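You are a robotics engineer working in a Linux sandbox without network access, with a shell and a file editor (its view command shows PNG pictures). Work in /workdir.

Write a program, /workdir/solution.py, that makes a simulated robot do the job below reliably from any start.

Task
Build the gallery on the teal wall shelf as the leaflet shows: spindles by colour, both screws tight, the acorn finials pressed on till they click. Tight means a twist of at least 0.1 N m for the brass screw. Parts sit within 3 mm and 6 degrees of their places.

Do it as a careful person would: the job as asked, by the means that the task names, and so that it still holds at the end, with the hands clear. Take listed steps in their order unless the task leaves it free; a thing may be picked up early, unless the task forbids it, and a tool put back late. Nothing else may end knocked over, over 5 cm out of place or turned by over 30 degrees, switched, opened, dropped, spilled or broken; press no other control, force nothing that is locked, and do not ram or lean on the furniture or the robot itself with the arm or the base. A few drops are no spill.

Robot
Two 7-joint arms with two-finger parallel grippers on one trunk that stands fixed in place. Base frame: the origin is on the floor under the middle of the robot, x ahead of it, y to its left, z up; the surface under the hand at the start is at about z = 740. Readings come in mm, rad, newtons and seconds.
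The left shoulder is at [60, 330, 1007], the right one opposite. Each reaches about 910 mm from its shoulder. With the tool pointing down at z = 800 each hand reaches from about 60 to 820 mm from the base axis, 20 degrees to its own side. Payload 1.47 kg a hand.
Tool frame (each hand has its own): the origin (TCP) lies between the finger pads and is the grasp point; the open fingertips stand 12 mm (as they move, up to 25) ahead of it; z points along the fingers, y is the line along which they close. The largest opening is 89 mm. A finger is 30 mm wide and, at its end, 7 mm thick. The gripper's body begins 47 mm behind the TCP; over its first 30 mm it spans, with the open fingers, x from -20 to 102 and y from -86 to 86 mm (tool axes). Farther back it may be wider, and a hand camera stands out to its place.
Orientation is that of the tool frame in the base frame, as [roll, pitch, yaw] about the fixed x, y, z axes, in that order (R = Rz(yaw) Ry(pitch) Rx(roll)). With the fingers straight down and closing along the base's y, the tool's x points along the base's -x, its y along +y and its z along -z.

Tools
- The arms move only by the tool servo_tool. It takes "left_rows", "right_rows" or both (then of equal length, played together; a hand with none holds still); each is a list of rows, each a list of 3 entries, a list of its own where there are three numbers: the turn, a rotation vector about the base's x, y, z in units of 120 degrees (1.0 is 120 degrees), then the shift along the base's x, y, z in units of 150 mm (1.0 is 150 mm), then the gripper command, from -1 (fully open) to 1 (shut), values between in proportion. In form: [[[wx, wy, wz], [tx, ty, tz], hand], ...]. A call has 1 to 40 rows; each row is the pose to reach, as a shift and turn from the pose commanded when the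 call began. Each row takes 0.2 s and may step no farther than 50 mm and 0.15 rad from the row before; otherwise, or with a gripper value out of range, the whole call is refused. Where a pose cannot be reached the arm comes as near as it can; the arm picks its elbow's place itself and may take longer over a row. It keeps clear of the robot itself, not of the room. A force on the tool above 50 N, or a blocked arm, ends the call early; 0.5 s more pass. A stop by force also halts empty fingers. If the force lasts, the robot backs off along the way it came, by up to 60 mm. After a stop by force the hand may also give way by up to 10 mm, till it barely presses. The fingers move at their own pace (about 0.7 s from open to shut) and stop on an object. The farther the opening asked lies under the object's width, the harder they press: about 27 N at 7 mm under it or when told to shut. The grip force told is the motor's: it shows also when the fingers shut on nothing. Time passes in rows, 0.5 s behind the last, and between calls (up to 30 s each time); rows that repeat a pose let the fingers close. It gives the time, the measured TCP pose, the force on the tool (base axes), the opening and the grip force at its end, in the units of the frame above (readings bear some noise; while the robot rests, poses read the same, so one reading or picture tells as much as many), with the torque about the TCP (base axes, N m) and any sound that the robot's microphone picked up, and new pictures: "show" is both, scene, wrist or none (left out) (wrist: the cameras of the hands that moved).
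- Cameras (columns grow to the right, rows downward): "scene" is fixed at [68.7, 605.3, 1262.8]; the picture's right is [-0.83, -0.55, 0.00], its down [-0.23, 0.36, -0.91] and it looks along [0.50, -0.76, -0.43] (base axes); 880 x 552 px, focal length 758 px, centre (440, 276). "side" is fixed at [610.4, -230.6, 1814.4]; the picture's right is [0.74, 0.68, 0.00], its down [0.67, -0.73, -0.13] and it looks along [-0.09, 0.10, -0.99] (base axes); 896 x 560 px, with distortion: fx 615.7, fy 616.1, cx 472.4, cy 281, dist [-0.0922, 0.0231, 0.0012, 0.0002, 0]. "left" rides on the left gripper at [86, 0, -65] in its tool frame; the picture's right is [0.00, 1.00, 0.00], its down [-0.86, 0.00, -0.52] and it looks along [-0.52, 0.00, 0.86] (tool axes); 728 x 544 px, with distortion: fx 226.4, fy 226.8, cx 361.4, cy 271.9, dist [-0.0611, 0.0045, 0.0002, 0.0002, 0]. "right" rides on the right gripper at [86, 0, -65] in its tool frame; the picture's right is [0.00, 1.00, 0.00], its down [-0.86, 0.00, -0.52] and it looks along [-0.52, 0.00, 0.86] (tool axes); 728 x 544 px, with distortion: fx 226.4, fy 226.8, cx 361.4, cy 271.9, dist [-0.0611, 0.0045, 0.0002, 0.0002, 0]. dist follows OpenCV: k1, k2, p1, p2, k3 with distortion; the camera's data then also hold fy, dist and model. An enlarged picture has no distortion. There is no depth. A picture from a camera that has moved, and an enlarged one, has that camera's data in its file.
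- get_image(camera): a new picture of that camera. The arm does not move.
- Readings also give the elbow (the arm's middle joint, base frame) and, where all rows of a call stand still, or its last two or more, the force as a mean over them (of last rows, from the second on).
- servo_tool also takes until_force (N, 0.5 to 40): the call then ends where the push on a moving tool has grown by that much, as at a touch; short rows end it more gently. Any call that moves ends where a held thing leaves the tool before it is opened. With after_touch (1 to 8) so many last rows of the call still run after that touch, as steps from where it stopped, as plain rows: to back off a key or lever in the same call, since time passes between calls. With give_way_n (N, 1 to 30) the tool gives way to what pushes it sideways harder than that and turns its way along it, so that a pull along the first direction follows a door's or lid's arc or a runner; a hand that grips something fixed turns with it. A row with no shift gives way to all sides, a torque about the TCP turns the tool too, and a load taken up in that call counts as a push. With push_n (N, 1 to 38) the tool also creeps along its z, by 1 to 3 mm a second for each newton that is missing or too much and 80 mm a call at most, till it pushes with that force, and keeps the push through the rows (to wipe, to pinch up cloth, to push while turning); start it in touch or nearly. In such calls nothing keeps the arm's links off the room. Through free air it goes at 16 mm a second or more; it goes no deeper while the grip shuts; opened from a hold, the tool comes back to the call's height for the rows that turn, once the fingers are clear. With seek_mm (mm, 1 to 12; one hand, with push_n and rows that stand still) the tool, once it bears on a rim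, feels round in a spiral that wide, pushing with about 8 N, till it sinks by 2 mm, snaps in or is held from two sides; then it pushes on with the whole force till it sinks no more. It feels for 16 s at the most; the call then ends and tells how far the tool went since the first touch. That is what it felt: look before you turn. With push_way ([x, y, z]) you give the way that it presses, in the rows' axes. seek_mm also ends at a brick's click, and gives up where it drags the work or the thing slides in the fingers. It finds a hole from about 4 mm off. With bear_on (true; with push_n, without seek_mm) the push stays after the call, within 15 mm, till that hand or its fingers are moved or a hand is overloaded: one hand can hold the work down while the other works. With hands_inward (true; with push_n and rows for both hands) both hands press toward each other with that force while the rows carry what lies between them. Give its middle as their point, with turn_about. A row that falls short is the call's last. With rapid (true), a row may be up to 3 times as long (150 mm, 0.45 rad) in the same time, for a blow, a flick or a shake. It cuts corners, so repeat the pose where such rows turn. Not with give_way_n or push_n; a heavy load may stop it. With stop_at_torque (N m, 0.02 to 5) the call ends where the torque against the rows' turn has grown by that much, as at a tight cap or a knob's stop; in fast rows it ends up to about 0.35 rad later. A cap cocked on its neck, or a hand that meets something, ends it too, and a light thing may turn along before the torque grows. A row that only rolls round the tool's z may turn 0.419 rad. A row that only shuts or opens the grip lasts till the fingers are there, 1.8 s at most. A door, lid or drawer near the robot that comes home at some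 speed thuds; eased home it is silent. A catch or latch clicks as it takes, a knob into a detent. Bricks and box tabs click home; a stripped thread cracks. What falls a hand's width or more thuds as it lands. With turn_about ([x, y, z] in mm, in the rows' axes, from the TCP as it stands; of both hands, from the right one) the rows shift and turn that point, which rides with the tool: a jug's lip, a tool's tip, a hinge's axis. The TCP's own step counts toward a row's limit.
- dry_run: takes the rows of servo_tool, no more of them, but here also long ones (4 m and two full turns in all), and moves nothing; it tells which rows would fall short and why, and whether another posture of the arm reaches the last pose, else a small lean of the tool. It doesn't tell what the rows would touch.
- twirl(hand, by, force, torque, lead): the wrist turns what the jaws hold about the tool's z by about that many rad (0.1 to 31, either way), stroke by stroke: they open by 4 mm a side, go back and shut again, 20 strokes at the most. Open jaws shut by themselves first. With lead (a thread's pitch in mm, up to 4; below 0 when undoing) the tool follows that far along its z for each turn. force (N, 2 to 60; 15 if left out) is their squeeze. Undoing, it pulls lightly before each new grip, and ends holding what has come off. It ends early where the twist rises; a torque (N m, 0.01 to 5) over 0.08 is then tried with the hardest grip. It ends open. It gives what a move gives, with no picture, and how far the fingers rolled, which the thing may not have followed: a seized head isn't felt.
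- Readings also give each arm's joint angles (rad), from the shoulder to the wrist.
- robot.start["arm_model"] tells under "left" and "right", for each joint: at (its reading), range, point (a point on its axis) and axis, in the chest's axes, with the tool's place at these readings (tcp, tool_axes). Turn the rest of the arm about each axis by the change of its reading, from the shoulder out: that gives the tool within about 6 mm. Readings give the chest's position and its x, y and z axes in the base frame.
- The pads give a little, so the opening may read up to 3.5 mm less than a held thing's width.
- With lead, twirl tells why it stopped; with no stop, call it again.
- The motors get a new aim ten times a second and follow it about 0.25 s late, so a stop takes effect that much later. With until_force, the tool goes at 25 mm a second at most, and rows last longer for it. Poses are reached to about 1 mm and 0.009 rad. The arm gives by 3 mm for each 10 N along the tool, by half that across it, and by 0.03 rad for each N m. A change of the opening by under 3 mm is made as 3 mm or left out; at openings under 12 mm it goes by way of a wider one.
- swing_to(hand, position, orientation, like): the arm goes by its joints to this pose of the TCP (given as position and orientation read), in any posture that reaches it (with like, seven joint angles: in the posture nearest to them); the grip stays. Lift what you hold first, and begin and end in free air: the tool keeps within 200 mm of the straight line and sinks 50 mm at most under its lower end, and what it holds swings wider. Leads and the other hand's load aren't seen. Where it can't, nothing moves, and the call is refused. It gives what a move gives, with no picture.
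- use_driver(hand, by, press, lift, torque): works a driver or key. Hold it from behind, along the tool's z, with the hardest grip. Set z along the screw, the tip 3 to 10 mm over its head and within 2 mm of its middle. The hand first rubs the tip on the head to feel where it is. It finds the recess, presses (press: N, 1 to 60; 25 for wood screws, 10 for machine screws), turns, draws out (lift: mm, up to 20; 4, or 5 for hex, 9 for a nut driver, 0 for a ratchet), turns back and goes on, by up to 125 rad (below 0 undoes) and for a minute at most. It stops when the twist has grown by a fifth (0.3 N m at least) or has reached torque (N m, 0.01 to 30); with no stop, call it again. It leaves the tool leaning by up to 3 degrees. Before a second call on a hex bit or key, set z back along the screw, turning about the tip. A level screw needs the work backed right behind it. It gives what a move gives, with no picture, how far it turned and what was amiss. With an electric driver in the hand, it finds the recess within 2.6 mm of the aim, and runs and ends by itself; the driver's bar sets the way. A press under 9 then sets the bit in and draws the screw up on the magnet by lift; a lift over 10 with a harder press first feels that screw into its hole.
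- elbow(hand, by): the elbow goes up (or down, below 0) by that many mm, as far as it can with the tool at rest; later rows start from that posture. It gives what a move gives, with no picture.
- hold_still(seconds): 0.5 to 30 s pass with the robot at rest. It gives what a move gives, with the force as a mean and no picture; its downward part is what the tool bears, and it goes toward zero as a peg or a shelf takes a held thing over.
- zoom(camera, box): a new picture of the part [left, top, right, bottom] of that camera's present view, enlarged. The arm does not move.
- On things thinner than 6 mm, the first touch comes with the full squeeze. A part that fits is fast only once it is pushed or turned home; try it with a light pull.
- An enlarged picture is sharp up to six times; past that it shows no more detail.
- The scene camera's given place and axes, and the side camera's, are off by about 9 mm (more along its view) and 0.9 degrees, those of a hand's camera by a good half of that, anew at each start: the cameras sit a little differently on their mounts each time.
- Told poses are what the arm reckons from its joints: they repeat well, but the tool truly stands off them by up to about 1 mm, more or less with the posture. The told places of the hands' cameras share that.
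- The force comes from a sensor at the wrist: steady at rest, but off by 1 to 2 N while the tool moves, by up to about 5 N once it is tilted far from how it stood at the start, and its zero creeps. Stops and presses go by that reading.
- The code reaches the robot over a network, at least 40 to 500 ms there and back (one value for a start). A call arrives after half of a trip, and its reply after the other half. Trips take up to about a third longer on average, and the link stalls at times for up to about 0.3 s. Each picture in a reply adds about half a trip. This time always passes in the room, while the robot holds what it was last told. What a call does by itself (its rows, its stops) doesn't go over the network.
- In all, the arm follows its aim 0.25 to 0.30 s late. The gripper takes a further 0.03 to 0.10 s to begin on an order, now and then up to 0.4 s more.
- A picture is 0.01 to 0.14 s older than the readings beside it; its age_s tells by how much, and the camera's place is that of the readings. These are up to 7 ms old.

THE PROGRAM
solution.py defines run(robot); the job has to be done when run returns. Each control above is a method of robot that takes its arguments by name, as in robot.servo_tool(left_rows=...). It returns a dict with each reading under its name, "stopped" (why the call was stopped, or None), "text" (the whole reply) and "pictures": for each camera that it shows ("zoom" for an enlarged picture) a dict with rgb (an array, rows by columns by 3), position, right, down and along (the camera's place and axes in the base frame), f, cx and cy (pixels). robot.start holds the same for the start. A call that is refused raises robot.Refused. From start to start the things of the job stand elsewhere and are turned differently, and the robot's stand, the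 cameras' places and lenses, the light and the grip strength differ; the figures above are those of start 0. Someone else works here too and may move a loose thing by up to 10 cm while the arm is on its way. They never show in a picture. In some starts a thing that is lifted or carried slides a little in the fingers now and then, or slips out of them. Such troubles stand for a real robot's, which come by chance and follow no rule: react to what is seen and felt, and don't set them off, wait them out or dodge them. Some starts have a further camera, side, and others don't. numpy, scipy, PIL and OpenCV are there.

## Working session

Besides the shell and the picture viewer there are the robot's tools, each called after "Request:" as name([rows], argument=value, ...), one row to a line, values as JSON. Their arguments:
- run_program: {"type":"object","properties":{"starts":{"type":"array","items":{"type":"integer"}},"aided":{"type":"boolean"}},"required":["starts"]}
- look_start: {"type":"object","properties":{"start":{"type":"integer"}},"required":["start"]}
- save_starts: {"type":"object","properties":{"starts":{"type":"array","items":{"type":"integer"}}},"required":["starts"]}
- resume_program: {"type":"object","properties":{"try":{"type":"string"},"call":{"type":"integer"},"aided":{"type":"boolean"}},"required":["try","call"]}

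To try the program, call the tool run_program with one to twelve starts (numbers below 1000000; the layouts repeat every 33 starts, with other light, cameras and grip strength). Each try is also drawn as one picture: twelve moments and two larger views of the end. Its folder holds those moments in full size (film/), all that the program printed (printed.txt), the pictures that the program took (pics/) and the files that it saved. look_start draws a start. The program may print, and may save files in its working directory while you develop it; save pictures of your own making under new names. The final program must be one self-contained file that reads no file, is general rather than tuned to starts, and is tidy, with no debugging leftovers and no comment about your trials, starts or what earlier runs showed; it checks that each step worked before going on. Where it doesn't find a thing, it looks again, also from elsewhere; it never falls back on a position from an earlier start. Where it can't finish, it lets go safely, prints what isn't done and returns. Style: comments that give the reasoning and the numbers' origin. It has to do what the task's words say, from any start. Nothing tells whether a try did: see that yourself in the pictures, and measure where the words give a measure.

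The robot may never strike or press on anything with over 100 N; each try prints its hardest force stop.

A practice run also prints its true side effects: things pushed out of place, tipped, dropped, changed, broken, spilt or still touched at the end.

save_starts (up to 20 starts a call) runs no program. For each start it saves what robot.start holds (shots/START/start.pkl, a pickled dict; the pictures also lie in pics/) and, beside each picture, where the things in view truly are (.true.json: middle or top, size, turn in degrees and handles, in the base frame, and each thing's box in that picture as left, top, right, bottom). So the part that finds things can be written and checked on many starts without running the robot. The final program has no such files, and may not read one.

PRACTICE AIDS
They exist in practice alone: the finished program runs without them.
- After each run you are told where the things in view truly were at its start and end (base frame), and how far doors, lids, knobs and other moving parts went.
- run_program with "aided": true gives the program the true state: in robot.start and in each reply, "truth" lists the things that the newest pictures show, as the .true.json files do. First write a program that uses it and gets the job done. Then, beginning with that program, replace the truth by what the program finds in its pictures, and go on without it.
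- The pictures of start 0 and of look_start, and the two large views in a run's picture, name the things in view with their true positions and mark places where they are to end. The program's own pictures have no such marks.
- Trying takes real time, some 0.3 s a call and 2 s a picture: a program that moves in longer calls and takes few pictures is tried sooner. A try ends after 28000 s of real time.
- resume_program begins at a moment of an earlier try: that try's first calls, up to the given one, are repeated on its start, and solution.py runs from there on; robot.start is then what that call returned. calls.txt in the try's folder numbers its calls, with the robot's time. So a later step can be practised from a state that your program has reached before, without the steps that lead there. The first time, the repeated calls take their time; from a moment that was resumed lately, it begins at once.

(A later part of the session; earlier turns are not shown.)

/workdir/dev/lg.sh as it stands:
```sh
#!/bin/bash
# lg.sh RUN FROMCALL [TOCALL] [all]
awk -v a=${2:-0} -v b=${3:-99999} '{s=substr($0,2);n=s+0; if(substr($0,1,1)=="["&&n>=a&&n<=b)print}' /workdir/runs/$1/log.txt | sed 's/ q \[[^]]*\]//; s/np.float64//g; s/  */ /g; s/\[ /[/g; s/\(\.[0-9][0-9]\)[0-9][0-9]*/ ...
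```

```bash
cd /workdir; ls runs | tail -15; grep -n -E "stroke|touch|SEATED\?|TWIST|CROSS|drawn out|TROUBLE|tip at|head " runs/027_start31/log.txt | tail -120 | cut -c1-170
```

```text
026_start51
027_start20
027_start21
027_start22
027_start23
027_start24
027_start25
027_start26
027_start27
027_start28
027_start29
027_start30
027_start31
028_start32
col.pkl
919:[777 1474.1] CROSS 6.752982305667473 
923:[780 1480.3] tip at [-0.01  0.   -1.1 ]
932:[787 1498.7] drawn out -0.5999999999999999
934:[788 1500.2] TWIST 0.07000000000000006 
942:[795 1508.3] head 0.8558417696865617 [ 1.18  0.83 -0.  ]
943:[795 1508.3] CROSS -18.388002710380004 
947:[798 1514.4] tip at [ 0.15 -0.54 -0.52]
956:[805 1530.1] drawn out -0.30000000000000004
958:[806 1531.6] TWIST 0.030000000000000027 
969:[816 1547.9] head 0.830109891364062 [ 4.63 -0.09  0.  ]
970:[816 1547.9] CROSS -13.941457218966377 
974:[819 1553.8] tip at [-0.28 -0.07  1.34]
983:[826 1570.8] drawn out -1.7000000000000002
986:[829 1577.5] drawn out -1.4
989:[832 1584.4] drawn out -1.4
1002:[842 1616.2] TROUBLE servo_tool was refused: row 2 steps farther than a row can; nothing moved 
1024:[860 1646.2] head 0.9475966908388603 [ 4.32  0.76 -0.01]
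1025:[860 1646.2] CROSS -21.70146546476752 
1036:[870 1665.2] head 0.9275709866912506 [2.87 0.46 0.01]
1037:[870 1665.2] CROSS -18.771592120684144 
1041:[873 1671.0] tip at [ 0.66 -0.15  1.29]
1050:[880 1686.0] drawn out -0.29999999999999993
1052:[881 1687.5] TWIST 0.03999999999999998 
1063:[891 1703.7] head 0.9492402492433855 [ 1.77  1.32 -0.01]
1064:[891 1703.7] CROSS -17.58668176638615 
1068:[894 1710.0] tip at [ 0.64  0.13 -1.29]
1077:[901 1725.5] drawn out -0.4999999999999999
1079:[902 1727.0] TWIST 0.08000000000000002 
1090:[912 1738.2] head 0.9377245956953218 [ 2.53  0.94 -0.01]
1091:[912 1738.2] CROSS -24.720877269832613 
1095:[915 1744.5] tip at [-0.03  0.07 -3.22]
1104:[922 1758.2] drawn out 0.0
1106:[923 1759.6] TWIST 0.08000000000000002 
1117:[933 1773.7] head 0.8722599743510638 [ 1.41  1.01 -0.  ]
1118:[933 1773.7] CROSS -24.110987973149843 
1122:[936 1779.8] tip at [ 0.4  -0.25 -0.07]
1131:[943 1795.5] drawn out -0.30000000000000004
1133:[944 1797.0] TWIST 0.020000000000000018 
1144:[954 1812.9] head 0.9440589734662245 [ 3.46  0.48 -0.01]
1145:[954 1812.9] CROSS -29.832891456814515 
1149:[957 1819.0] tip at [-0.25 -0.36 -0.11]
1158:[964 1833.8] drawn out -0.19999999999999996
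1160:[965 1835.3] TWIST 0.03999999999999998 
1171:[975 1853.4] head 0.9601074626369868 [ 1.69  1.37 -0.01]
1172:[975 1853.4] CROSS -26.65917500608511 
1176:[978 1859.8] tip at [ 0.25 -0.5  -1.28]
1185:[985 1875.9] drawn out -0.6
1187:[986 1877.3] TWIST 0.09000000000000002 
1196:[994 1892.4] head 0.8274456433304356 [ 4.46  1.62 -0.  ]
1197:[994 1892.4] CROSS -30.25936338049428 
1201:[997 1899.5] tip at [ 0.16 -0.22 -0.3 ]
1210:[1004 1915.5] drawn out -1.7999999999999998
1213:[1007 1922.1] drawn out -1.6
1216:[1010 1928.9] drawn out -1.9
1226:[1017 1946.8] TROUBLE servo_tool was refused: row 2 steps farther than a row can; nothing moved 
1248:[1035 1978.2] head 0.9584192835549185 [ 4.59  0.91 -0.  ]
1249:[1035 1978.2] CROSS -35.885723314472955 
1260:[1045 1993.3] head 0.9200697701816046 [4.52 0.82 0.  ]
1261:[1045 1993.3] CROSS -25.649685211349794 
1265:[1048 2000.2] tip at [ 0.6  -0.69  1.08]
1274:[1055 2015.5] drawn out -0.9000000000000001
1276:[1056 2017.0] TWIST 0.08 
1284:[1063 2027.8] head 0.8279221559010341 [3.02 0.85 0.01]
1285:[1063 2027.8] CROSS -15.707799804889515 
1289:[1066 2034.6] tip at [ 0.47 -0.6   1.34]
1298:[1073 2051.2] drawn out -0.8
1300:[1074 2053.5] TWIST 0.13999999999999999 
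1311:[1083 2066.0] head 0.8913170397086906 [4.72 0.46 0.01]
1312:[1083 2066.0] CROSS -37.18147805825168 
1316:[1086 2071.8] tip at [ 0.21 -0.94  1.15]
1325:[1093 2086.1] drawn out -0.3999999999999999
1327:[1094 2087.5] TWIST 0.09 
1338:[1104 2101.2] head 0.9462540555770921 [ 4.05  0.37 -0.01]
1339:[1104 2101.2] CROSS 44.68250855935948 
1343:[1107 2107.3] tip at [ 0.26 -0.26 -0.79]
1352:[1114 2123.0] drawn out -1.4
1355:[1117 2129.9] drawn out -1.7000000000000002
1358:[1120 2136.6] drawn out -1.6
1368:[1127 2156.6] TROUBLE servo_tool was refused: row 2 steps farther than a row can; nothing moved 
1390:[1145 2190.2] head 0.9509536830607649 [ 4.59  1.13 -0.01]
1391:[1145 2190.2] CROSS -43.359927816501 
1402:[1155 2204.8] head 0.9268504191698884 [ 4.93  0.91 -0.  ]
1403:[1155 2204.8] CROSS -44.912510571717945 
1407:[1158 2210.6] tip at [ 0.6  -0.79  1.39]
1416:[1165 2225.8] drawn out -0.7
1418:[1166 2227.2] TWIST 0.1 
1426:[1173 2234.9] head 0.7860529151088201 [ 4.66  1.15 -0.01]
1427:[1173 2234.9] CROSS 32.55826172367446 
1431:[1176 2241.0] tip at [ 0.42 -1.14  1.69]
1440:[1183 2256.2] drawn out -0.8999999999999999
1442:[1184 2257.7] TWIST 0.03 
1453:[1194 2272.5] head 0.8332547908240497 [4.65 0.56 0.  ]
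1454:[1194 2272.5] CROSS -18.046300626121482 
1458:[1197 2278.6] tip at [ 0.12 -0.05 -0.63]
1467:[1204 2294.4] drawn out -1.7
1470:[1207 2301.0] drawn out -1.5999999999999999
1473:[1210 2307.9] drawn out -1.9
1483:[1217 2329.6] TROUBLE servo_tool was refused: row 2 steps farther than a row can; nothing moved 
1505:[1235 2360.8] head 0.9755094009974412 [ 4.5   0.66 -0.01]
1506:[1235 2360.8] CROSS 39.16918360965777 
1515:[1243 2373.8] head 0.928892039268461 [3.03 1.76 0.01]
1516:[1243 2373.8] CROSS -21.280372401800918 
1520:[1246 2380.0] tip at [ 0.48 -0.32  0.5 ]
1529:[1253 2395.5] drawn out -0.8
1531:[1254 2396.9] TWIST 0.12 
1542:[1264 2410.1] head 0.9303205229257976 [ 1.8   1.67 -0.01]
1543:[1264 2410.1] CROSS -17.620106914016677 
1547:[1267 2416.2] tip at [ 0.05  0.66 -0.98]
1556:[1274 2432.0] drawn out -0.5
1558:[1275 2433.4] TWIST 0.07999999999999999 
1569:[1285 2446.8] head 0.9455598562360984 [ 2.88  1.3  -0.01]
1570:[1285 2446.8] CROSS 31.211073561942918 
1574:[1288 2452.8] tip at [0.69 0.67 0.67]
1583:[1295 2468.7] drawn out -0.7999999999999999
1585:[1296 2470.2] TWIST 0.09000000000000001 
1596:[1306 2482.7] head 0.9477298357364629 [ 1.94  1.74 -0.01]
1597:[1306 2482.7] CROSS 38.44772051260467 
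1601:[1309 2488.9] tip at [ 0.32  0.59 -0.93]
1610:[1316 2504.7] drawn out 0.30000000000000027
1612:[1317 2506.2] TWIST 0.31 
```

```bash
cd /workdir; cat src/d_arm.py
```

```text
# ---------------------------------------------------------------------------------------------
# The arms
# ---------------------------------------------------------------------------------------------

# The links with all joints at 0 and the joints' ranges, from robot.start["arm_model"].
UPPER_ARM, FOREARM, WRIST = np.array([[52.5, 0, 293.0], [-77.5, 0, 342.5], [-76.0, 0, 246.8]])
JOINT_LOW = np.array([-3.054, -2.024, -3.054, -0.052, -3.054, -1.658, -3.054])
JOINT_HIGH = np.array([3.054, 2.059, 3.054, 3.159, 3.054, 3.106, 3.054])
STRETCHED = np.arctan2(52.5, 293.0) + np.arctan2(77.5, 342.5)  # the elbow joint with the arm straight
FULL_OPENING = 88.8
TRUNK = box((-200, 130), (-270, 270), (0, 1100))
LEVER = 400.0  # a shift by this much weighs like a turn by one radian


class Mount:
    """One hand's calibration: its camera's error, the arm's against the other arm, and the colour gains."""

    def __init__(self, gains):
        self.correction, self.offset, self.gains = np.eye(4), np.zeros(3), gains


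_hand_points = {}


def hand_points(opening):
    """Points all over the hand (tool frame), and the gap that each is to keep from other things.

    The finger plates must work right down on a surface, so they are modelled closely, round corners
    and all; the rest is known less well and keeps more room.
    """
    key = round(opening)
    if key not in _hand_points:
        plates, links = finger_solids(opening)
        fine = plates.skin(4.1)
        corner = np.array([FINGER_HALF_WIDTH, finger_tip(opening)]) - FINGER_CORNER
        beyond = np.stack([np.abs(fine[:, 0]), fine[:, 2]], 1) - corner
        sharp = (beyond > 0).all(1)
        fine[sharp, 0] -= 0.3 * FINGER_CORNER * np.sign(fine[sharp, 0])
        fine[sharp, 2] -= 0.3 * FINGER_CORNER
        groups = [(fine, 0.0), (links.skin(8), 2.0), (HAND_BODY.skin(14), 5.0)]
        _hand_points[key] = (np.concatenate([g for g, _ in groups]),
                             np.concatenate([np.full(len(g), gap) for g, gap in groups]))
    return _hand_points[key]


def hand_room(pose, opening, solids):
    """How much room the hand has at this pose, beyond the gaps it should keep."""
    points, gaps = hand_points(opening)
    near = solids.near(apply(pose, (20, 0, -90)), 190)
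    return float((near.distance(apply(pose, points)) - gaps).min())


class Arm:
    """One arm: its kinematics, its moves and its camera. Poses are in the frame common to both arms."""

    def __init__(self, robot, name):
        self.robot, self.name = robot, name
        self.side = 1 if name == "left" else -1
        self.shoulder = np.array(robot.start["arm_model"][name]["point"][0]) + robot.start["chest position"]
        self.lens = robot.start["pictures"][name]
        self.mount = Mount(white_balance(self.lens["rgb"]))
        self.reading = self.reply = robot.start
        self.aim = self.told_pose  # the pose last commanded, from which servo rows count
        self.grip = FULL_OPENING  # the opening last commanded
        self.load = np.zeros((0, 3))  # points of what the hand holds, in the tool frame
        self.camera = inverse(self.told_pose) @ camera_pose(self.lens)
        self.clicks = 0  # how many have been heard during this arm's moves
        self.tried, self.snags = [], []  # the tool's poses in the errand under way, and in those that went wrong

    # ----- readings

    def value(self, what):
        return np.array(self.reading[f"{self.name}_{what}"], float)

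    @property
    def told_pose(self):
        return frame(Rotation.from_euler("xyz", self.value("orientation")).as_matrix(), self.value("position"))

    @property
    def pose(self):
        return shifted(self.told_pose, self.mount.offset)

    @property
    def joints(self):
        return self.value("joint angles")

    @property
    def opening(self):
        return float(self.value("gripper_width"))

    # ----- kinematics

    def forward(self, q):
        """The tool's pose at these joint angles, and the places of elbow and wrist."""
        s = -self.side
        upper = rz(s * q[0]) @ ry(q[1]) @ rz(s * q[2])
        fore = upper @ ry(q[3])
        last = fore @ rz(s * q[4]) @ ry(q[5])
        elbow = self.shoulder + self.mount.offset + upper @ UPPER_ARM
        wrist = elbow + fore @ FOREARM
        return frame(last @ rz(s * q[6] + np.pi), wrist + last @ WRIST), elbow, wrist

    def jacobian(self, q):
        """The tool's pose, and for each joint (columns) the tool's shift in levers and its turn."""
        pose, elbow, wrist = self.forward(q)
        links = itertools.accumulate((ry(a) if i % 2 else rz(-self.side * a) for i, a in enumerate(q)), np.matmul)
        axes = np.array([link[:, 1] if i % 2 else -self.side * link[:, 2] for i, link in enumerate(links)])
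        points = np.repeat([self.shoulder + self.mount.offset, elbow, wrist, pose[:3, 3]], (3, 1, 2, 1), 0)
        return pose, np.vstack([np.cross(axes, pose[:3, 3] - points).T / LEVER, axes.T])

    def postures(self, pose):
        """Joint angles that reach the pose, in closed form for each of many angles of the last joint."""
        s = -self.side
        q7 = np.linspace(JOINT_LOW[6], JOINT_HIGH[6], 120)
        last = pose[:3, :3] @ rz(-np.pi - s * q7)
        reach = pose[:3, 3] - last @ WRIST - self.shoulder - self.mount.offset
        a, b = np.linalg.norm(UPPER_ARM), np.linalg.norm(FOREARM)
        bend = ((reach ** 2).sum(1) - a * a - b * b) / (2 * a * b)
        q4 = np.arccos(np.clip(bend, -1, 1)) + STRETCHED
        seen = ry(-q4) @ UPPER_ARM + FOREARM  # shoulder to wrist, in the forearm's frame
        # The forearm lies square to joint 6, at a known angle to the line from shoulder to wrist.
        hinge = last[:, :, 1]
        flat = reach - hinge * (reach * hinge).sum(1, keepdims=True)
        cos = seen[:, 2] / np.linalg.norm(flat, axis=1)
        ok = (np.abs(bend) < 1) & (np.abs(cos) < 1)
        q4, q7, last, reach, seen, hinge, flat, cos = (v[ok] for v in (q4, q7, last, reach, seen, hinge, flat, cos))
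        found = []
        for swivel in (1, -1):
            z = unit(flat) * cos[:, None] + swivel * np.cross(hinge, unit(flat)) * np.sqrt(1 - cos ** 2)[:, None]
            x = (reach - seen[:, 2:] * z) / seen[:, :1]
            fore = np.stack([x, np.cross(z, x), z], -1)
            upper, wrist = fore @ ry(-q4), fore.transpose(0, 2, 1) @ last
            q5, q6 = np.arctan2(-wrist[:, 0, 1], wrist[:, 1, 1]), np.arctan2(-wrist[:, 2, 0], wrist[:, 2, 2])
            for lean in (1, -1):
                q1 = np.arctan2(lean * upper[:, 1, 2], lean * upper[:, 0, 2])
                q2 = lean * np.arccos(np.clip(upper[:, 2, 2], -1, 1))
                q3 = np.arctan2(lean * upper[:, 2, 1], -lean * upper[:, 2, 0])
                found.append(np.stack([s * q1, q2, s * q3, q4, s * q5, q6, q7], 1))
        found = np.concatenate(found)
        return found[((found > JOINT_LOW + 0.06) & (found < JOINT_HIGH - 0.06)).all(1)]

    @staticmethod
    def strain(q):
        """How awkward postures are: elbow swung out or low, arm stretched or folded, joints near their ends."""
        q = np.atleast_2d(q)
        ends = np.maximum(0.35 - np.minimum(q - JOINT_LOW, JOINT_HIGH - q), 0).sum(1)
        return (0.6 * np.abs(q[:, 2]) + 0.25 * np.abs(q[:, 4]) + 0.5 * np.maximum(np.abs(q[:, 0]) - 1.0, 0) + 6 * ends
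                + 4 * np.maximum(STRETCHED + 0.5 - q[:, 3], 0) + 0.5 * np.maximum(1.9 - q[:, 3], 0)
                + 3 * np.maximum(-0.5 - q[:, 5], 0))

    def posture(self, pose, near=None, pull=0.15):
        """The easiest posture for the pose and its cost; `pull` is the price of a radian away from `near`."""
        q = self.postures(pose)
        if not len(q):
            return None, np.inf
        cost = self.strain(q)
        if near is not None:
            cost = cost + pull * np.linalg.norm(q - near, axis=1)
        return q[cost.argmin()], float(cost.min())

    def link_room(self, q, solids):
        """The room about the forearm (55 mm in radius) and the wrist (85); none if the hand's camera is in the way."""
        pose, elbow, wrist = self.forward(q)
        share = np.linspace(0, 1, 9)[:, None]
        forearm = elbow + share * (wrist - elbow)
        points = np.vstack([forearm, wrist + share[::2] * (apply(pose, (0, 0, -230)) - wrist)])
        room = float(min(solids.distance(points).min() - 55, solids.distance(wrist[None])[0] - 85))
        return room if np.linalg.norm(forearm - apply(pose, (94, 0, -79)), axis=1).min() > 75 else min(room, 0)

    # ----- moves

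    def call(self, control, **arguments):
        try:
            self.reply = getattr(self.robot, control)(**arguments)
        except self.robot.Refused as refusal:
            raise Refusal(f"{control} was refused: {refusal}") from None
        self.reading = {**self.reading, **self.reply}
        self.clicks += any(sound in str(self.reply.get("heard")) for sound in ("snap", "click"))
        if len(self.load) and self.opening < 4:  # no part is that thin
            self.load, self.aim = np.zeros((0, 3)), self.told_pose
            raise Trouble(f"a part has slipped out of the {self.name} hand")
        return self.reply

    def servo(self, poses, **options):
        """Leads the tool through the poses, one a row; tells whether something ended the call early."""
        rows = []
        for pose in poses:
            told = shifted(pose, -self.mount.offset)
            rows.append([(turn_between(self.aim, told) / (120 * DEG)).tolist(),
                         ((told[:3, 3] - self.aim[:3, 3]) / 150).tolist(), 1 - 2 * self.grip / FULL_OPENING])
        stopped = self.call("servo_tool", **{f"{self.name}_rows": rows}, **options)["stopped"]
        self.aim = self.told_pose if stopped or "push_n" in options else told
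        return bool(stopped)

    @property
    def aimed(self):
        return shifted(self.aim, self.mount.offset)

    def line(self, goal, step=35.0, **options):
        """A straight move with `step` mm a row; tells whether it was ended early."""
        start = self.aimed
        count = np.ceil(max(np.linalg.norm(goal[:3, 3] - start[:3, 3]) / step,
                            np.linalg.norm(turn_between(start, goal)) / 0.13, 1))
        count = int(min(count, 40))
        return self.servo([blend(start, goal, (i + 1) / count) for i in range(count)], **options)

    def move(self, goal, step=35.0, **options):
        """A straight move that has to arrive."""
        for _ in range(2):
            if self.line(goal, step, **options):
                break
            if np.linalg.norm(self.pose[:3, 3] - goal[:3, 3]) + 100 * np.linalg.norm(turn_between(self.pose, goal)) < 4:
                return
            self.aim = self.told_pose
        raise Trouble(f"the {self.name} hand did not arrive: {self.reply['stopped'] or 'out of reach'}")

    def rise(self, height, step=15.0):
        self.move(shifted(self.aimed, height * UP), step)

    def press(self, force):
        """Bears down with that force for three seconds, and eases off; the arm gives too much to press by distance."""
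        for rows, push in ((15, force), (10, 4)):
            self.servo([self.aimed] * rows, push_n=push, push_way=[0, 0, -1])

        self.grip = float(np.clip(opening, 0, FULL_OPENING))
        self.servo([self.aimed])

    def swing(self, q, splits=3):
        """A move by the joints. The robot turns down some long ones, which then go in halves."""
        told = shifted(self.forward(q)[0], -self.mount.offset)
        try:
            self.call("swing_to", hand=self.name, position=told[:3, 3].tolist(), like=q.tolist(),
                      orientation=Rotation.from_matrix(told[:3, :3]).as_euler("xyz").tolist())
        except Refusal:
            if not splits:
                raise
            self.swing((self.joints + q) / 2, splits - 1)
            return self.swing(q, splits - 1)
        self.aim = self.told_pose if self.reply["stopped"] else told
        if self.reply["stopped"]:
            raise Trouble(f"the {self.name} arm was stopped: {self.reply['stopped']}")

    def go_over(self, pose, q, solids, **options):
        """Travels to a pose that lies a little above the one for which posture q was planned."""
        q = self.posture(pose, q, pull=2)[0]
        if q is None:
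            raise Trouble(f"the {self.name} hand cannot get there")
        self.travel(pose, q, solids, **options)

    def room(self, pose, solids):
        """The room of the hand and of its load at this pose."""
        opening, solids = self.opening if len(self.load) else self.grip, solids + TRUNK
        return min(hand_room(pose, opening, solids), float(solids.distance(apply(pose, self.load)).min(initial=1e4)))

    def line_is_clear(self, start, goal, solids, margin):
        """Whether a straight move keeps the margin, or at least the room that its tighter end has."""
        count = int(max(np.linalg.norm(goal[:3, 3] - start[:3, 3]) / 12,
                        np.linalg.norm(turn_between(start, goal)) / 0.1)) + 2
        rooms = [self.room(blend(start, goal, share), solids) for share in np.linspace(0, 1, count)]
        return min(rooms) >= min(margin, rooms[0] - 0.5, rooms[-1] - 0.5)

    def trace(self, start, goal, q):
        """The postures along a straight move from posture q, or None if the arm cannot make it.

        The robot leads the tool with the least motion of the joints, and so does this.
        """
        count = int(max(np.linalg.norm(goal[:3, 3] - start[:3, 3]) / 30,
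                        np.linalg.norm(turn_between(start, goal)) / 0.15)) + 2
        path = [q]
        for share in np.linspace(0, 1, count)[1:]:
            target = blend(start, goal, share)
            for _ in range(8):
                pose, jacobian = self.jacobian(q)
                error = np.r_[(target[:3, 3] - pose[:3, 3]) / LEVER, turn_between(pose, target)]
                if np.linalg.norm(error) < 0.002:
                    break
                q = q + jacobian.T @ np.linalg.solve(jacobian @ jacobian.T + 3e-4 * np.eye(6), error)
                q = np.clip(q, JOINT_LOW + 0.04, JOINT_HIGH - 0.04)
            else:
                return None
            if np.abs(q - path[-1]).max() > 0.7:  # too near a singular posture
                return None
            path.append(q)
        return path

    def follow(self, start, goal, q):
        path = self.trace(start, goal, q)
        return None if path is None else path[-1]

    def raised(self, pose, q, level):
        """The pose lifted to that level or as near as a straight move gets, drawn in as far as reach demands."""
        inward = unit((self.shoulder - pose[:3, 3]) * (1, 1, 0))
        for lift, draw in itertools.product(np.arange(level - pose[2, 3], 0, -30), (0, 20, 45, 80)):
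            high = shifted(pose, lift * UP + draw * inward)
            q_high = self.follow(pose, high, q)
            if q_high is not None and (q_high[3] > STRETCHED + 0.25 or draw == 80):
                return high, q_high
        return pose, q

    def swings(self, q_start, q_end):
        """Postures along a joint move, so close that swing_to's own limits leave each leg as it is."""
        path = np.array([self.forward(q)[0][:3, 3] for q in np.linspace(q_start, q_end, 9)])
        bulge = np.linalg.norm(path - np.linspace(path[0], path[-1], 9), axis=1).max()
        if bulge < 120 and path[:, 2].min() > min(path[0, 2], path[-1, 2]) - 30:
            return [q_end]
        middle = (q_start + q_end) / 2
        return self.swings(q_start, middle) + self.swings(middle, q_end)

    def detours(self, q_start, q_end):
        """Easy postures high over the way between two others, the least roundabout first."""
        a, b = (self.forward(q)[0][:3, 3] for q in (q_start, q_end))
        found = []
        for share, yaw in itertools.product((0, 0.5, 1), np.arange(8) * 45 * DEG):
            place = np.r_[(0.7 * (a + share * (b - a)) + 0.3 * (self.shoulder + 350 * EX))[:2], 1020]
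            found.append(self.posture(frame(tool_axes(yaw), place), (q_start + q_end) / 2, pull=0.5)[0])
        return sorted((q for q in found if q is not None),
                      key=lambda q: np.linalg.norm(q - q_start) + np.linalg.norm(q - q_end))

    def travel(self, goal, q_goal, solids, margin=14.0, insist=False):
        """Goes to a pose in free air by the lowest way: up, across in a line or by the joints, and down.

        A line may end in another posture than the one given, if that is about as easy and as clear, and none insists.
        """
        def line_serves(a, b, q, q_wanted):
            path = self.trace(a, b, q)
            if path is None or np.abs(np.diff(path, axis=0)).max() > 0.4:
                return False
            easy = (not insist and self.strain(path[-1])[0] < self.strain(q_wanted)[0] + 0.5
                    and self.link_room(path[-1], solids) > min(self.link_room(q_wanted, solids) - 10, 50))
            return ((easy or np.abs(path[-1] - q_wanted).max() < 0.25)
                    and all(self.link_room(q, solids) > 0 for q in path[1:])
                    and self.line_is_clear(a, b, solids, margin))

        def swing_serves(a, b):
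            return all(self.room(self.forward(q)[0], solids) > margin and self.link_room(q, solids) > 0
                       for q in np.linspace(a, b, int(np.abs(b - a).max() / 0.05) + 3))

        def ways():
            """Each way's high start and high end, and the postures to swing through between them."""
            ends = []
            for level in min(start[2, 3], goal[2, 3]) + np.array([0, 25, 50, 80, 110, 150, 200, 260]):
                (up, q_up), (over, q_over) = self.raised(start, q_start, level), self.raised(goal, q_goal, level)
                if (min(self.room(up, solids), self.room(over, solids)) >= margin
                        and self.line_is_clear(start, up, solids, 4) and self.line_is_clear(over, goal, solids, 4)):
                    ends.append((up, q_up, over, q_over))
                    if line_serves(up, over, q_up, q_over):
                        yield up, over, []
                    if swing_serves(q_up, q_over):
                        yield up, over, self.swings(q_up, q_over)
            for up, q_up, over, q_over in ends[::-2]:
                for via in self.detours(q_up, q_over):
                    if swing_serves(q_up, via) and swing_serves(via, q_over):
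                        yield up, over, self.swings(q_up, via) + self.swings(via, q_over)
            raise Trouble(f"no free way for the {self.name} hand")

        start, q_start = self.aimed, self.joints
        if np.linalg.norm(goal[:3, 3] - start[:3, 3]) < 200 and line_serves(start, goal, q_start, q_goal):
            return self.move(goal)
        up, over, postures = next(ways())
        if up is not start:
            self.move(up)
        for q in postures:
            self.swing(q)
        if not postures:
            self.move(over)
        if over is not goal:
            self.move(goal)

    # ----- the camera

    def eye_pose(self, pose):
        return pose @ self.camera @ self.mount.correction

    def look(self, points):
        """An enlarged picture that takes in these points, as far as the camera's field allows.

        The camera's place is reckoned from the tool's, which is read once the arm has settled. The
        place told with the picture has an offset of its own, which would not turn with the hand.
        """
        self.call("hold_still", seconds=0.5)
        local = apply(inverse(self.eye_pose(self.pose)), points)
        flat = np.clip(local[:, :2] / np.maximum(local[:, 2:], 1), -1.8, 1.8)
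        square = (flat ** 2).sum(1, keepdims=True)
        k1, k2 = self.lens["dist"][:2] if self.lens.get("dist") is not None else (0, 0)
        pixels = flat * (1 + k1 * square + k2 * square ** 2) * self.lens["f"] + (self.lens["cx"], self.lens["cy"])
        size = np.array(self.lens["rgb"].shape[1::-1], float)
        low, high = np.clip(pixels.min(0), 0, size), np.clip(pixels.max(0), 0, size)
        half = size / 2 * np.clip(1.1 * ((high - low) / size).max(), 1 / 6, 1)  # six times is the last sharp step
        middle = np.clip((low + high) / 2, half, size - half)
        reply = self.call("zoom", camera=self.name, box=np.r_[middle - half, middle + half].tolist())
        return View(reply["pictures"]["zoom"], self)

    def look_at(self, centre, radius):
        return self.look(centre + radius * np.vstack([self.eye_pose(self.pose)[:3, :2].T * s for s in (1, -1)]))

    def lookout(self, eye, target, solids, yaws=np.arange(24) * 15 * DEG, near=None):
        """The easiest pose, and posture, that has the camera at `eye` and the target clear of the fingers."""
        options = []
        for yaw, off_axis in itertools.product(yaws, (12 * DEG, 0.0, 24 * DEG)):
            # The fingers come into the picture 10 degrees below its middle, so the target goes above that.
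            along = unit(target - eye)
            right = unit(np.cross(along, -(rz(yaw) @ EX)) * -1)
            camera = frame(np.stack([right, np.cross(along, right), along], 1) @ turn(-off_axis * EX), eye)
            pose = camera @ inverse(self.camera @ self.mount.correction)
            q, cost = self.posture(pose, self.joints if near is None else near, pull=0.35)
            if q is not None:
                options.append((cost + 2 * abs(off_axis - 12 * DEG), pose, q))
        for _, pose, q in sorted(options, key=rating):
            if self.room(pose, solids) > 15 and self.link_room(q, solids) > 0:
                return pose, q
        return None, None

    def look_from_above(self, target, height, solids, **options):
        """Brings the camera over the target, or as nearly so as the arm can."""
        inward = unit((self.shoulder - target) * (1, 1, 0))
        for lean, rise in itertools.product((0, 0.15, 0.3, 0.5), (1, 1.3)):
            pose, q = self.lookout(target + rise * height * (UP + lean * inward), target, solids, **options)
            if pose is not None:
                return self.travel(pose, q, solids)
        raise Trouble(f"the {self.name} camera cannot get over that place")

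    def park(self, solids):
        """Out to its own side, clear of the other arm and of the work."""
        pose = frame(tool_axes(self.side * 60 * DEG), self.shoulder + (230, self.side * 290, 20))
        if np.linalg.norm(self.pose[:3, 3] - pose[:3, 3]) > 30:
            self.travel(pose, self.posture(pose)[0], solids)
```

```bash
cd /workdir; for s in 20 22 23 25 28 29 30; do echo "== $s"; grep -E "TWIST|CROSS|drawn out|tip at|head |\] driver" runs/027_start$s/log.txt | awk '{printf "%s | ", $0} /TWIST/{print ""}' | sed -E 's/\[[0-9]+ [0-9.]+\] //g; s/([0-9]\.[0-9]{2})[0-9]+/\1/g' | cut -c1-330; done; echo == 31;  grep -E "TWIST|CROSS|drawn out|tip at|head |\] driver" runs/027_start31/log.txt | awk '{printf "%s | ", $0} /TWIST/{print ""}' | sed -E 's/\[([0-9]+) [0-9.]+\] driver/<\1> drv/g; s/\[[0-9]+ [0-9.]+\] //g; s/([0-9]\.[0-9]{2})[0-9]+/\1/g' | cut -c1-330
```

```text
== 20
driver 1.91 0.86 [-147.14   -0.     59.6 ] [-0.5  0. ] | head 0.95 [-0.17  0.68 -0.01] | CROSS 20.06  | driver 1.78 0.93 [-147.14   -0.     59.6 ] [0. 0.] | head 0.95 [-0.36  0.21 -0.01] | CROSS 19.36  | tip at [ 0.47  0.7  -1.73] | drawn out -0.2 | TWIST 0.31  | 
driver 1.89 0.90 [-147.14    0.5    59.6 ] [0.  0.5] | head 0.95 [ 0.6   0.5  -0.01] | CROSS 28.54  | driver 1.61 0.75 [-147.27    0.5    59.12] [0.5 0. ] | head 0.93 [ 0.52 -0.04 -0.01] | CROSS 24.77  | tip at [-0.11  0.53 -2.11] | drawn out -0.4 | TWIST 0.17  | 
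== 22
driver 1.46 0.60 [-143.7    -0.75   73.32] [-1.   -0.75] | head 0.92 [-1.19  0.81 -0.  ] | CROSS 11.77  | driver 1.35 0.53 [-143.6    -0.5    73.55] [-0.25  0.25] | head 0.94 [-1.35  0.9  -0.01] | CROSS 9.70  | tip at [ 0.03  0.47 -2.25] | drawn out 0.29 | TWIST 0.32  | 
driver 1.15 0.63 [-144.17   -0.5    72.17] [1.5 0. ] | head 0.91 [ 0.37  0.93 -0.01] | CROSS -2.52  | driver 1.23 0.70 [-144.17   -1.25   72.17] [ 0.   -0.75] | head 0.93 [ 0.32  0.55 -0.01] | CROSS -4.99  | tip at [-0.51  0.25 -1.94] | drawn out -0.29 | TWIST 0.16  | 
== 23
driver 1.57 0.70 [-150.06    0.25   52.61] [-1.5   0.25] | head 0.91 [ 1.6   1.56 -0.01] | CROSS -25.16  | driver 1.90 0.80 [-150.06    0.     52.61] [ 0.   -0.25] | head 0.95 [ 2.13  0.7  -0.  ] | CROSS -33.53  | tip at [ 0.13  0.23 -2.  ] | drawn out 0.30 | TWIST 0.17  | 
driver 1.95 0.86 [-150.06    0.     52.61] [0. 0.] | head 0.93 [ 1.37  0.72 -0.  ] | CROSS -6.01  | driver 1.72 0.73 [-150.19    0.5    52.13] [0.5 0.5] | head 0.90 [ 0.74  0.68 -0.01] | CROSS -4.23  | tip at [ 0.47  0.28 -2.52] | drawn out -0.10 | TWIST 0.31  | 
== 25
driver 1.51 0.57 [-143.09   -0.25   74.58] [-2.5  -0.25] | head 0.89 [ 0.52  1.15 -0.01] | CROSS -0.13  | driver 1.06 0.55 [-143.18   -0.5    74.35] [ 0.25 -0.25] | head 0.88 [ 0.81  1.   -0.01] | CROSS -2.77  | tip at [-0.22  0.05 -2.66] | drawn out -0.5 | TWIST 0.01  | 
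driver 1.42 0.51 [-143.76   -1.     72.97] [ 1.5 -0.5] | head 0.86 [ 1.19  1.16 -0.01] | CROSS -2.40  | tip at [-0.3   0.14 -2.84] | drawn out -0.2 | TWIST -0.02  | 
driver 1.80 0.73 [-144.33   -0.5    71.58] [1.5 0.5] | head 0.77 [ 1.34 -0.63 -0.01] | CROSS -25.54  | tip at [-0.16  0.18 -2.83] | drawn out -0.19 | TWIST 0.16  | 
driver 1.76 0.81 [-144.42   -1.     71.35] [ 0.25 -0.5 ] | head 0.80 [ 3.02  0.45 -0.  ] | CROSS -9.45  | driver 1.41 0.82 [-144.42   -0.5    71.35] [0.  0.5] | head 0.85 [ 2.54  0.69 -0.01] | CROSS -5.65  | tip at [ 0.53  0.55 -2.68] | drawn out -0.49 | TWIST 0.27  | 
== 28
driver 1.86 0.76 [-148.96   -0.25   56.46] [-3.5  -0.25] | head 0.97 [ 3.38 -0.04 -0.02] | CROSS -29.80  | driver 1.82 0.72 [-148.89    0.     56.7 ] [-0.25  0.25] | head 0.96 [ 2.63  0.02 -0.02] | CROSS -31.76  | tip at [-0.23 -0.36 -1.98] | drawn out -0.39 | TWIST 0.18  | 
driver 1.91 0.93 [-149.1     0.     55.98] [0.75 0.  ] | head 0.86 [ 3.06 -0.03 -0.  ] | CROSS -24.21  | driver 1.53 0.82 [-149.03    0.25   56.22] [-0.25  0.25] | head 0.87 [ 1.7   0.66 -0.01] | CROSS -16.00  | tip at [ 0.43  0.54 -2.96] | drawn out -0.60 | TWIST 0.24  | 
== 29
driver 1.79 0.67 [-149.04   -0.25   54.86] [-0.75 -0.25] | head 0.98 [-0.85 -0.02 -0.01] | CROSS -33.46  | driver 1.83 0.72 [-148.98   -0.25   55.1 ] [-0.25  0.  ] | head 0.93 [-1.03  0.28 -0.01] | CROSS -32.53  | tip at [ 0.33  0.47 -1.76] | drawn out -0.79 | TWIST 0.18  | 
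driver 1.62 0.70 [-149.36   -0.25   53.65] [1.5 0. ] | head 0.91 [ 0.13  0.47 -0.01] | CROSS -41.91  | driver 1.61 0.80 [-149.43   -0.25   53.41] [0.25 0.  ] | head 0.88 [ 0.06  0.21 -0.01] | CROSS -30.19  | tip at [ 0.32  0.01 -1.68] | drawn out -0.89 | TWIST 0.23  | 
== 30
driver 1.49 0.71 [-143.29   -0.     70.94] [-1.25  0.  ] | head 0.94 [ 0.78 -0.18 -0.01] | CROSS -11.16  | driver 1.45 0.79 [-143.29    0.25   70.94] [0.   0.25] | head 0.93 [ 0.78 -0.15 -0.01] | CROSS -11.35  | tip at [-0.07 -0.41 -2.29] | drawn out -0.4 | TWIST 0.29  | 
driver 1.44 1.39 [-144.04    2.25   69.08] [2. 2.] | head 0.90 [ 3.04  0.27 -0.01] | CROSS -38.45  | driver 1.20 0.65 [-143.59   -0.75   70.25] [-1.25 -3.  ] | head 0.89 [ 3.18  0.03 -0.01] | CROSS -28.71  | tip at [-0.76  0.31 -1.52] | drawn out -0.09 | TWIST 0.25  | 
== 31
<742> drv 1.49 0.78 [-149.36   -1.75   55.01] [-1.75 -1.75] | head 0.95 [ 0.34  1.89 -0.  ] | CROSS -20.83  | <749> drv 1.72 0.59 [-149.29   -2.25   55.25] [-0.25 -0.5 ] | head 0.96 [0.66 2.06 0.01] | CROSS -21.83  | tip at [-0.41 -0.07 -0.13] | drawn out -0.9 | TWIST 0.33  | 
<767> drv 1.82 0.66 [-149.42   -1.75   54.76] [0.5 0.5] | head 0.85 [ 1.17  1.14 -0.01] | CROSS 1.98  | <777> drv 1.64 0.80 [-149.36   -1.75   55.01] [-0.25  0.  ] | head 0.92 [ 1.16  0.77 -0.  ] | CROSS 6.75  | tip at [-0.01  0.   -1.1 ] | drawn out -0.59 | TWIST 0.07  | 
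<795> drv 1.70 0.72 [-149.49   -1.75   54.52] [0.5 0. ] | head 0.85 [ 1.18  0.83 -0.  ] | CROSS -18.38  | tip at [ 0.15 -0.54 -0.52] | drawn out -0.30 | TWIST 0.03  | 
<816> drv 1.52 0.59 [-149.55   -2.25   54.28] [ 0.25 -0.5 ] | head 0.83 [ 4.63 -0.09  0.  ] | CROSS -13.94  | tip at [-0.28 -0.07  1.34] | drawn out -1.70 | drawn out -1.4 | drawn out -1.4 | <860> drv 1.90 0.77 [-149.39   -0.75   52.59] [-0.25 -0.75] | head 0.94 [ 4.32  0.76 -0.01] | CROSS -21.70  | <870> drv 1.93 0.79 [-149.33 
<891> drv 1.87 0.72 [-149.52   -0.5    52.11] [0.75 0.  ] | head 0.94 [ 1.77  1.32 -0.01] | CROSS -17.58  | tip at [ 0.64  0.13 -1.29] | drawn out -0.49 | TWIST 0.08  | 
<912> drv 1.46 0.73 [-149.65   -1.     51.63] [ 0.5 -0.5] | head 0.93 [ 2.53  0.94 -0.01] | CROSS -24.72  | tip at [-0.03  0.07 -3.22] | drawn out 0.0 | TWIST 0.08  | 
<933> drv 1.52 0.75 [-149.71   -1.     51.38] [0.25 0.  ] | head 0.87 [ 1.41  1.01 -0.  ] | CROSS -24.11  | tip at [ 0.4  -0.25 -0.07] | drawn out -0.30 | TWIST 0.02  | 
<954> drv 1.66 0.65 [-150.02   -1.     50.17] [1.25 0.  ] | head 0.94 [ 3.46  0.48 -0.01] | CROSS -29.83  | tip at [-0.25 -0.36 -0.11] | drawn out -0.19 | TWIST 0.03  | 
<975> drv 1.90 0.77 [-150.25   -1.     49.2 ] [1. 0.] | head 0.96 [ 1.69  1.37 -0.01] | CROSS -26.65  | tip at [ 0.25 -0.5  -1.28] | drawn out -0.6 | TWIST 0.09  | 
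<994> drv 1.92 0.76 [-150.25   -1.5    49.2 ] [ 0.  -0.5] | head 0.82 [ 4.46  1.62 -0.  ] | CROSS -30.25  | tip at [ 0.16 -0.22 -0.3 ] | drawn out -1.79 | drawn out -1.6 | drawn out -1.9 | <1035> drv 1.96 0.76 [-149.42    0.     54.16] [0. 0.] | head 0.95 [ 4.59  0.91 -0.  ] | CROSS -35.88  | <1045> drv 1.68 1.11 [-149.35    0.5
<1063> drv 1.77 0.72 [-149.62    0.25   53.43] [ 1.   -0.25] | head 0.82 [3.02 0.85 0.01] | CROSS -15.70  | tip at [ 0.47 -0.6   1.34] | drawn out -0.8 | TWIST 0.13  | 
<1083> drv 1.64 0.65 [-149.74    0.25   52.95] [0.5 0. ] | head 0.89 [4.72 0.46 0.01] | CROSS -37.18  | tip at [ 0.21 -0.94  1.15] | drawn out -0.39 | TWIST 0.09  | 
<1104> drv 1.95 0.87 [-149.94    0.25   52.22] [0.75 0.  ] | head 0.94 [ 4.05  0.37 -0.01] | CROSS 44.68  | tip at [ 0.26 -0.26 -0.79] | drawn out -1.4 | drawn out -1.70 | drawn out -1.6 | <1145> drv 1.91 0.85 [-149.94   -0.75   53.09] [ 0.   -0.75] | head 0.95 [ 4.59  1.13 -0.01] | CROSS -43.35  | <1155> drv 1.63 1.15 [-149.88 
<1173> drv 1.61 0.66 [-150.14   -0.75   52.37] [ 1.   -0.25] | head 0.78 [ 4.66  1.15 -0.01] | CROSS 32.55  | tip at [ 0.42 -1.14  1.69] | drawn out -0.89 | TWIST 0.03  | 
<1194> drv 1.96 0.86 [-150.26   -0.75   51.88] [0.5 0. ] | head 0.83 [4.65 0.56 0.  ] | CROSS -18.04  | tip at [ 0.12 -0.05 -0.63] | drawn out -1.7 | drawn out -1.59 | drawn out -1.9 | <1235> drv 1.73 0.90 [-138.08    0.25   82.58] [-3.75  0.25] | head 0.97 [ 4.5   0.66 -0.01] | CROSS 39.16  | <1243> drv 1.46 0.77 [-138.28    1.
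<1264> drv 1.64 0.67 [-138.57    1.75   81.43] [0.75 0.25] | head 0.93 [ 1.8   1.67 -0.01] | CROSS -17.62  | tip at [ 0.05  0.66 -0.98] | drawn out -0.5 | TWIST 0.07  | 
<1285> drv 1.58 0.83 [-138.38    2.25   81.89] [-0.5  0.5] | head 0.94 [ 2.88  1.3  -0.01] | CROSS 31.21  | tip at [0.69 0.67 0.67] | drawn out -0.79 | TWIST 0.09  | 
<1306> drv 1.63 0.75 [-138.38    2.75   81.89] [0.  0.5] | head 0.94 [ 1.94  1.74 -0.01] | CROSS 38.44  | tip at [ 0.32  0.59 -0.93] | drawn out 0.30 | TWIST 0.31  | 
```

```bash
cd /workdir; W=200 dev/lg.sh 027_start31 816 843 all | cut -c1-220; sed -n 1,40p dev/hooks.py
```

```text
816 view 179 right f 1241
816 driver 1.52 0.59 [-149.55 -2.25 54.28] [0.25 -0.5 ]
816 head 0.83 [4.63 -0.09 0. ]
816 CROSS -13.94 
817 r sv 3 p [652.6 46.8 1036.1] yaw 48 tilt 75 w 31.5 22.6 F [-4.2 0.2 0.7] T [-0.15 -0.01 -0.39] 
818 r sv 3 p [652.5 46.7 1020. ] yaw 48 tilt 75 w 31.5 23.5 F [-4.2 0. 0.8] T [-0.14 -0.01 -0.37] 
819 r sv 8 {'until_force': 4} p [651.7 47.1 1017.4] yaw 48 tilt 75 w 31.5 22.7 F [-4.1 0.6 1.9] T [-0.06 0.01 -0.35] STOP5 force 
819 tip at [-0.28 -0.07 1.34]
820 r sv 1 p [652. 47.2 1017.4] yaw 48 tilt 75 w 31.5 22.7 F [-4.9 0.1 6.7] T [-0.04 0.05 -0.34] 
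821 r sv 14 {'stop_at_torque': 0.5} p [648.1 55.2 1017.1] yaw 8 tilt 75 w 31.5 22.6 F [-4.5 -2.3 5.2] T [-0.05 -0.15 0.21] 
821 swung None [0.81 -0.16 1.07]
822 twist [-0.04 -0.12 0.27] [-4.5 -2.6 5.4]
823 r sv 2 p [648.1 54.2 1016.9] yaw 13 tilt 75 w 31.5 22.9 F [-4.8 -2.2 5.6] T [-0.04 -0.07 0.16] 
823 swung None [1.11 -0.09 0.91]
824 twist [-0.08 -0.11 0.14] [-4.6 -2.1 5.7]
825 r sv 13 p [649. 54.1 1022.5] yaw 13 tilt 75 w 31.5 23.0 F [-3.9 -1.3 -0.9] T [0.05 -0.16 0.14] 
826 drawn out -1.70
827 r sv 3 {'until_force': 6} p [648.8 53.9 1017.1] yaw 13 tilt 75 w 31.5 22.8 F [-4.2 -1.5 0.6] T [0.06 -0.09 0.17] 
828 r sv 13 p [648.8 54.3 1022.9] yaw 13 tilt 75 w 31.5 23.2 F [-4.1 -1.4 -0.4] T [0.04 -0.09 0.15] 
829 drawn out -1.4
830 r sv 3 {'until_force': 6} p [649.2 54.2 1017.2] yaw 13 tilt 75 w 31.5 23.1 F [-4. -1.3 0.4] T [0.07 -0.05 0.18] 
831 r sv 13 p [648.8 54.3 1022.8] yaw 13 tilt 75 w 31.5 23.1 F [-3.8 -1.5 -0.7] T [0.05 -0.13 0.16] 
832 drawn out -1.4
833 r sv 3 {'until_force': 6} p [649.2 54.2 1017. ] yaw 13 tilt 75 w 31.5 22.5 F [-4.3 -1.8 1.7] T [0. -0.08 0.16] 
833 REFUSED sv servo_tool was refused: row 2 steps farther than a row can; nothing moved
834 r sv 3 p [648.8 54.2 1046.8] yaw 13 tilt 75 w 31.5 22.9 F [-3.8 -1.2 -0.5] T [0.03 -0.09 0.12] 
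835 r sv 1 p [648.6 54.4 1076. ] yaw 13 tilt 75 w 31.5 22.8 F [-3.8 -1.1 -1.1] T [0.04 -0.18 0.12] 
836 r swing_to p [655.3 -142.7 955.4] yaw 106 tilt -22 w 31.5 22.5 F [-1.7 -1.9 -1.4] T [0.24 -0.26 0.22] 
837 r swing_to p [592.4 -223. 1020.1] yaw 180 tilt 0 w 31.5 22.6 F [-1.1 -0.3 -0.5] T [0.07 -0.16 -0.01] 
838 r swing_to p [692.1 -408.8 1075.8] yaw -89 tilt -12 w 31.5 23.3 F [-1.3 0.1 0.1] T [-0.04 -0.19 -0.05] 
839 r sv 8 p [771.4 -418. 818.3] yaw -89 tilt -12 w 31.5 23.1 F [-1.5 -0.1 0. ] T [-0.01 -0.22 -0.05] 
840 r sv 22 {'until_force': 3} p [771.3 -418.2 778.8] yaw -89 tilt -12 w 31.5 22.5 F [-1.4 0.4 0.9] T [0.1 -0.23 -0.06] STOP22 force 
840 peck 0 [0.35 -0.08 2.61] [-1.4 0.4 0.9]
841 r sv 1 p [771.4 -418.4 776.7] yaw -89 tilt -12 w 40.9 0.1 F [-1.4 -0.1 1. ] T [0.02 -0.22 -0.04] 
842 r sv 4 p [770.7 -418.2 825.6] yaw -89 tilt -12 w 41.3 0.1 F [-1.6 -0.9 0.4] T [0.15 -0.24 -0.03] 
842 TROUBLE sv was refused: row 2 steps farther than a row can; nothing moved 
842 CHECKPOINT 842 15 cpu 249
843 r sv 9 p [722.6 -326.3 885.4] yaw -30 tilt 19 w 41.3 0.0 F [-1. -1.6 -0.1] T [0.23 -0.16 0.09] 
import pickle as _pk, time as _time
_LOG=open('log.txt','w',buffering=1);_N=[0];_CALLS=[0];_ROBOT=[None];_T=[0.];_TRUTH=[None]
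np.set_printoptions(precision=2,suppress=True,linewidth=200)
def log(*a): print(f'[{_CALLS[0]:3d} {_T[0]:6.1f}]',*a,file=_LOG)
_vi=View.__init__
def _view_init(self,picture,arm):
    _vi(self,picture,arm);self.n=_N[0];_N[0]+=1
    pic={k:v for k,v in picture.items() if k!='rgb'}
    _pk.dump(dict(jpg=cv2.imencode('.webp',picture['rgb'],[cv2.IMWRITE_WEBP_QUALITY,101])[1],pic=pic,name=arm.name,tool=arm.told_pose,opening=arm.opening,correction=arm.mount.correction,offset=arm.mount.offset,gains=arm.mount.gains,camera=arm.camera,truth=arm.reading.get('truth'),call=_CALLS[0]),open(f'v{self.n:03d}.pkl','wb'))
    log('view',self.n,arm.name,'f',round(self.f))
View.__init__=_view_init
_call=Arm.call
def _logged_call(self,control,**a):
    _CALLS[0]+=1;c0=_time.process_time()
    try: r=_call(self,control,**a)
    except Trouble as e:
        _CALLS[0]-=isinstance(e,Refusal);log('  REFUSED',control,e);raise
    _T[0]=self.reading['t'];_TRUTH[0]=r.get('truth',_TRUTH[0])
    if control not in('zoom','hold_still'):
        R=self.told_pose
        rows=a.get(self.name+'_rows')
        extra=[l for l in r['text'].split('\n') if not l.startswith(('t:','left_','right_','chest','left joints','right joints','stopped'))]
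        if len(extra)>4: extra=extra[-4:]
        log('  ',self.name[0],control,len(rows) if rows else '',{k:v for k,v in a.items() if k not in('hand','position','orientation','like','left_rows','right_rows')} or '','p',self.pose[:3,3].round(1),'yaw %.0f tilt %.0f'%(azimuth(np.cross(R[:3,1],-UP))/DEG,np.arctan2(R[2,0],-R[2,2])/DEG),'w',self.opening,self.value('grasp_force'),'F',self.value('wrist_force'),'T',self.value('ft_torque'),'q',self.joints,(r['stopped'] or '')[:90],extra or '')
    return r
Arm.call=_logged_call
def yt(p): return 'yaw %.0f tilt %.0f'%(azimuth(np.cross(p[:3,1],-UP))/DEG,np.arctan2(p[2,0],-p[2,2])/DEG)
def checkpoint(job):
    if not job.steps: return
    w=job.world;seats=[s for st in job.steps for s in st]
    d=dict(shelf=w.shelf,board=w.board,things=[(t.kind.name,t.pose,t.merit,t.set_aside,seats.index(t.seat) if t.seat else None) for t in w.things],
      arms=[(a.mount.correction,a.mount.offset,a.mount.gains,a.aim,a.grip,a.lens,a.camera,a.shoulder) for a in job.arms],calls=_CALLS[0],n=_N[0],extra=[(s.fast,s.pose,s.entry,s.checked) for s in seats],home=job.homes.get(DRIVERS))
    _pk.dump(d,open(f'cp{_CALLS[0]:04d}.pkl','wb'));log('CHECKPOINT',_CALLS[0],sum(s.thing is not None for s in seats),'cpu %.0f'%_time.process_time())
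def restore(robot,f):
    d=_pk.load(open(f,'rb'));job=Bench.__new__(Bench);job.arms=[];job.focus=d['shelf'][:3,3];job.shelf_in_doubt=False;job.homes={} if d.get('home') is None else {DRIVERS:d['home']}
    for name,v in zip(('left','right'),d['arms']):
        a=Arm.__new__(Arm);a.robot,a.name,a.side=robot,name,1 if name=='left' else -1
        a.mount=Mount(v[2]);a.mount.correction,a.mount.offset=v[:2];a.aim,a.grip,a.lens,a.camera,a.shoulder=v[3:];a.load=np.zeros((0,3));a.reading={};a.clicks=0;a.tried,a.snags=[],[];job.arms.append(a)
    job.left,job.right=job.arms;job.world=w=World(d['shelf']);w.board=d['board'];job.steps=leaflet_steps(w.shelf);seats=[s for st in job.steps for s in st]
    K={k.name:k for k in SMALL_KINDS+LONG_KINDS}
```

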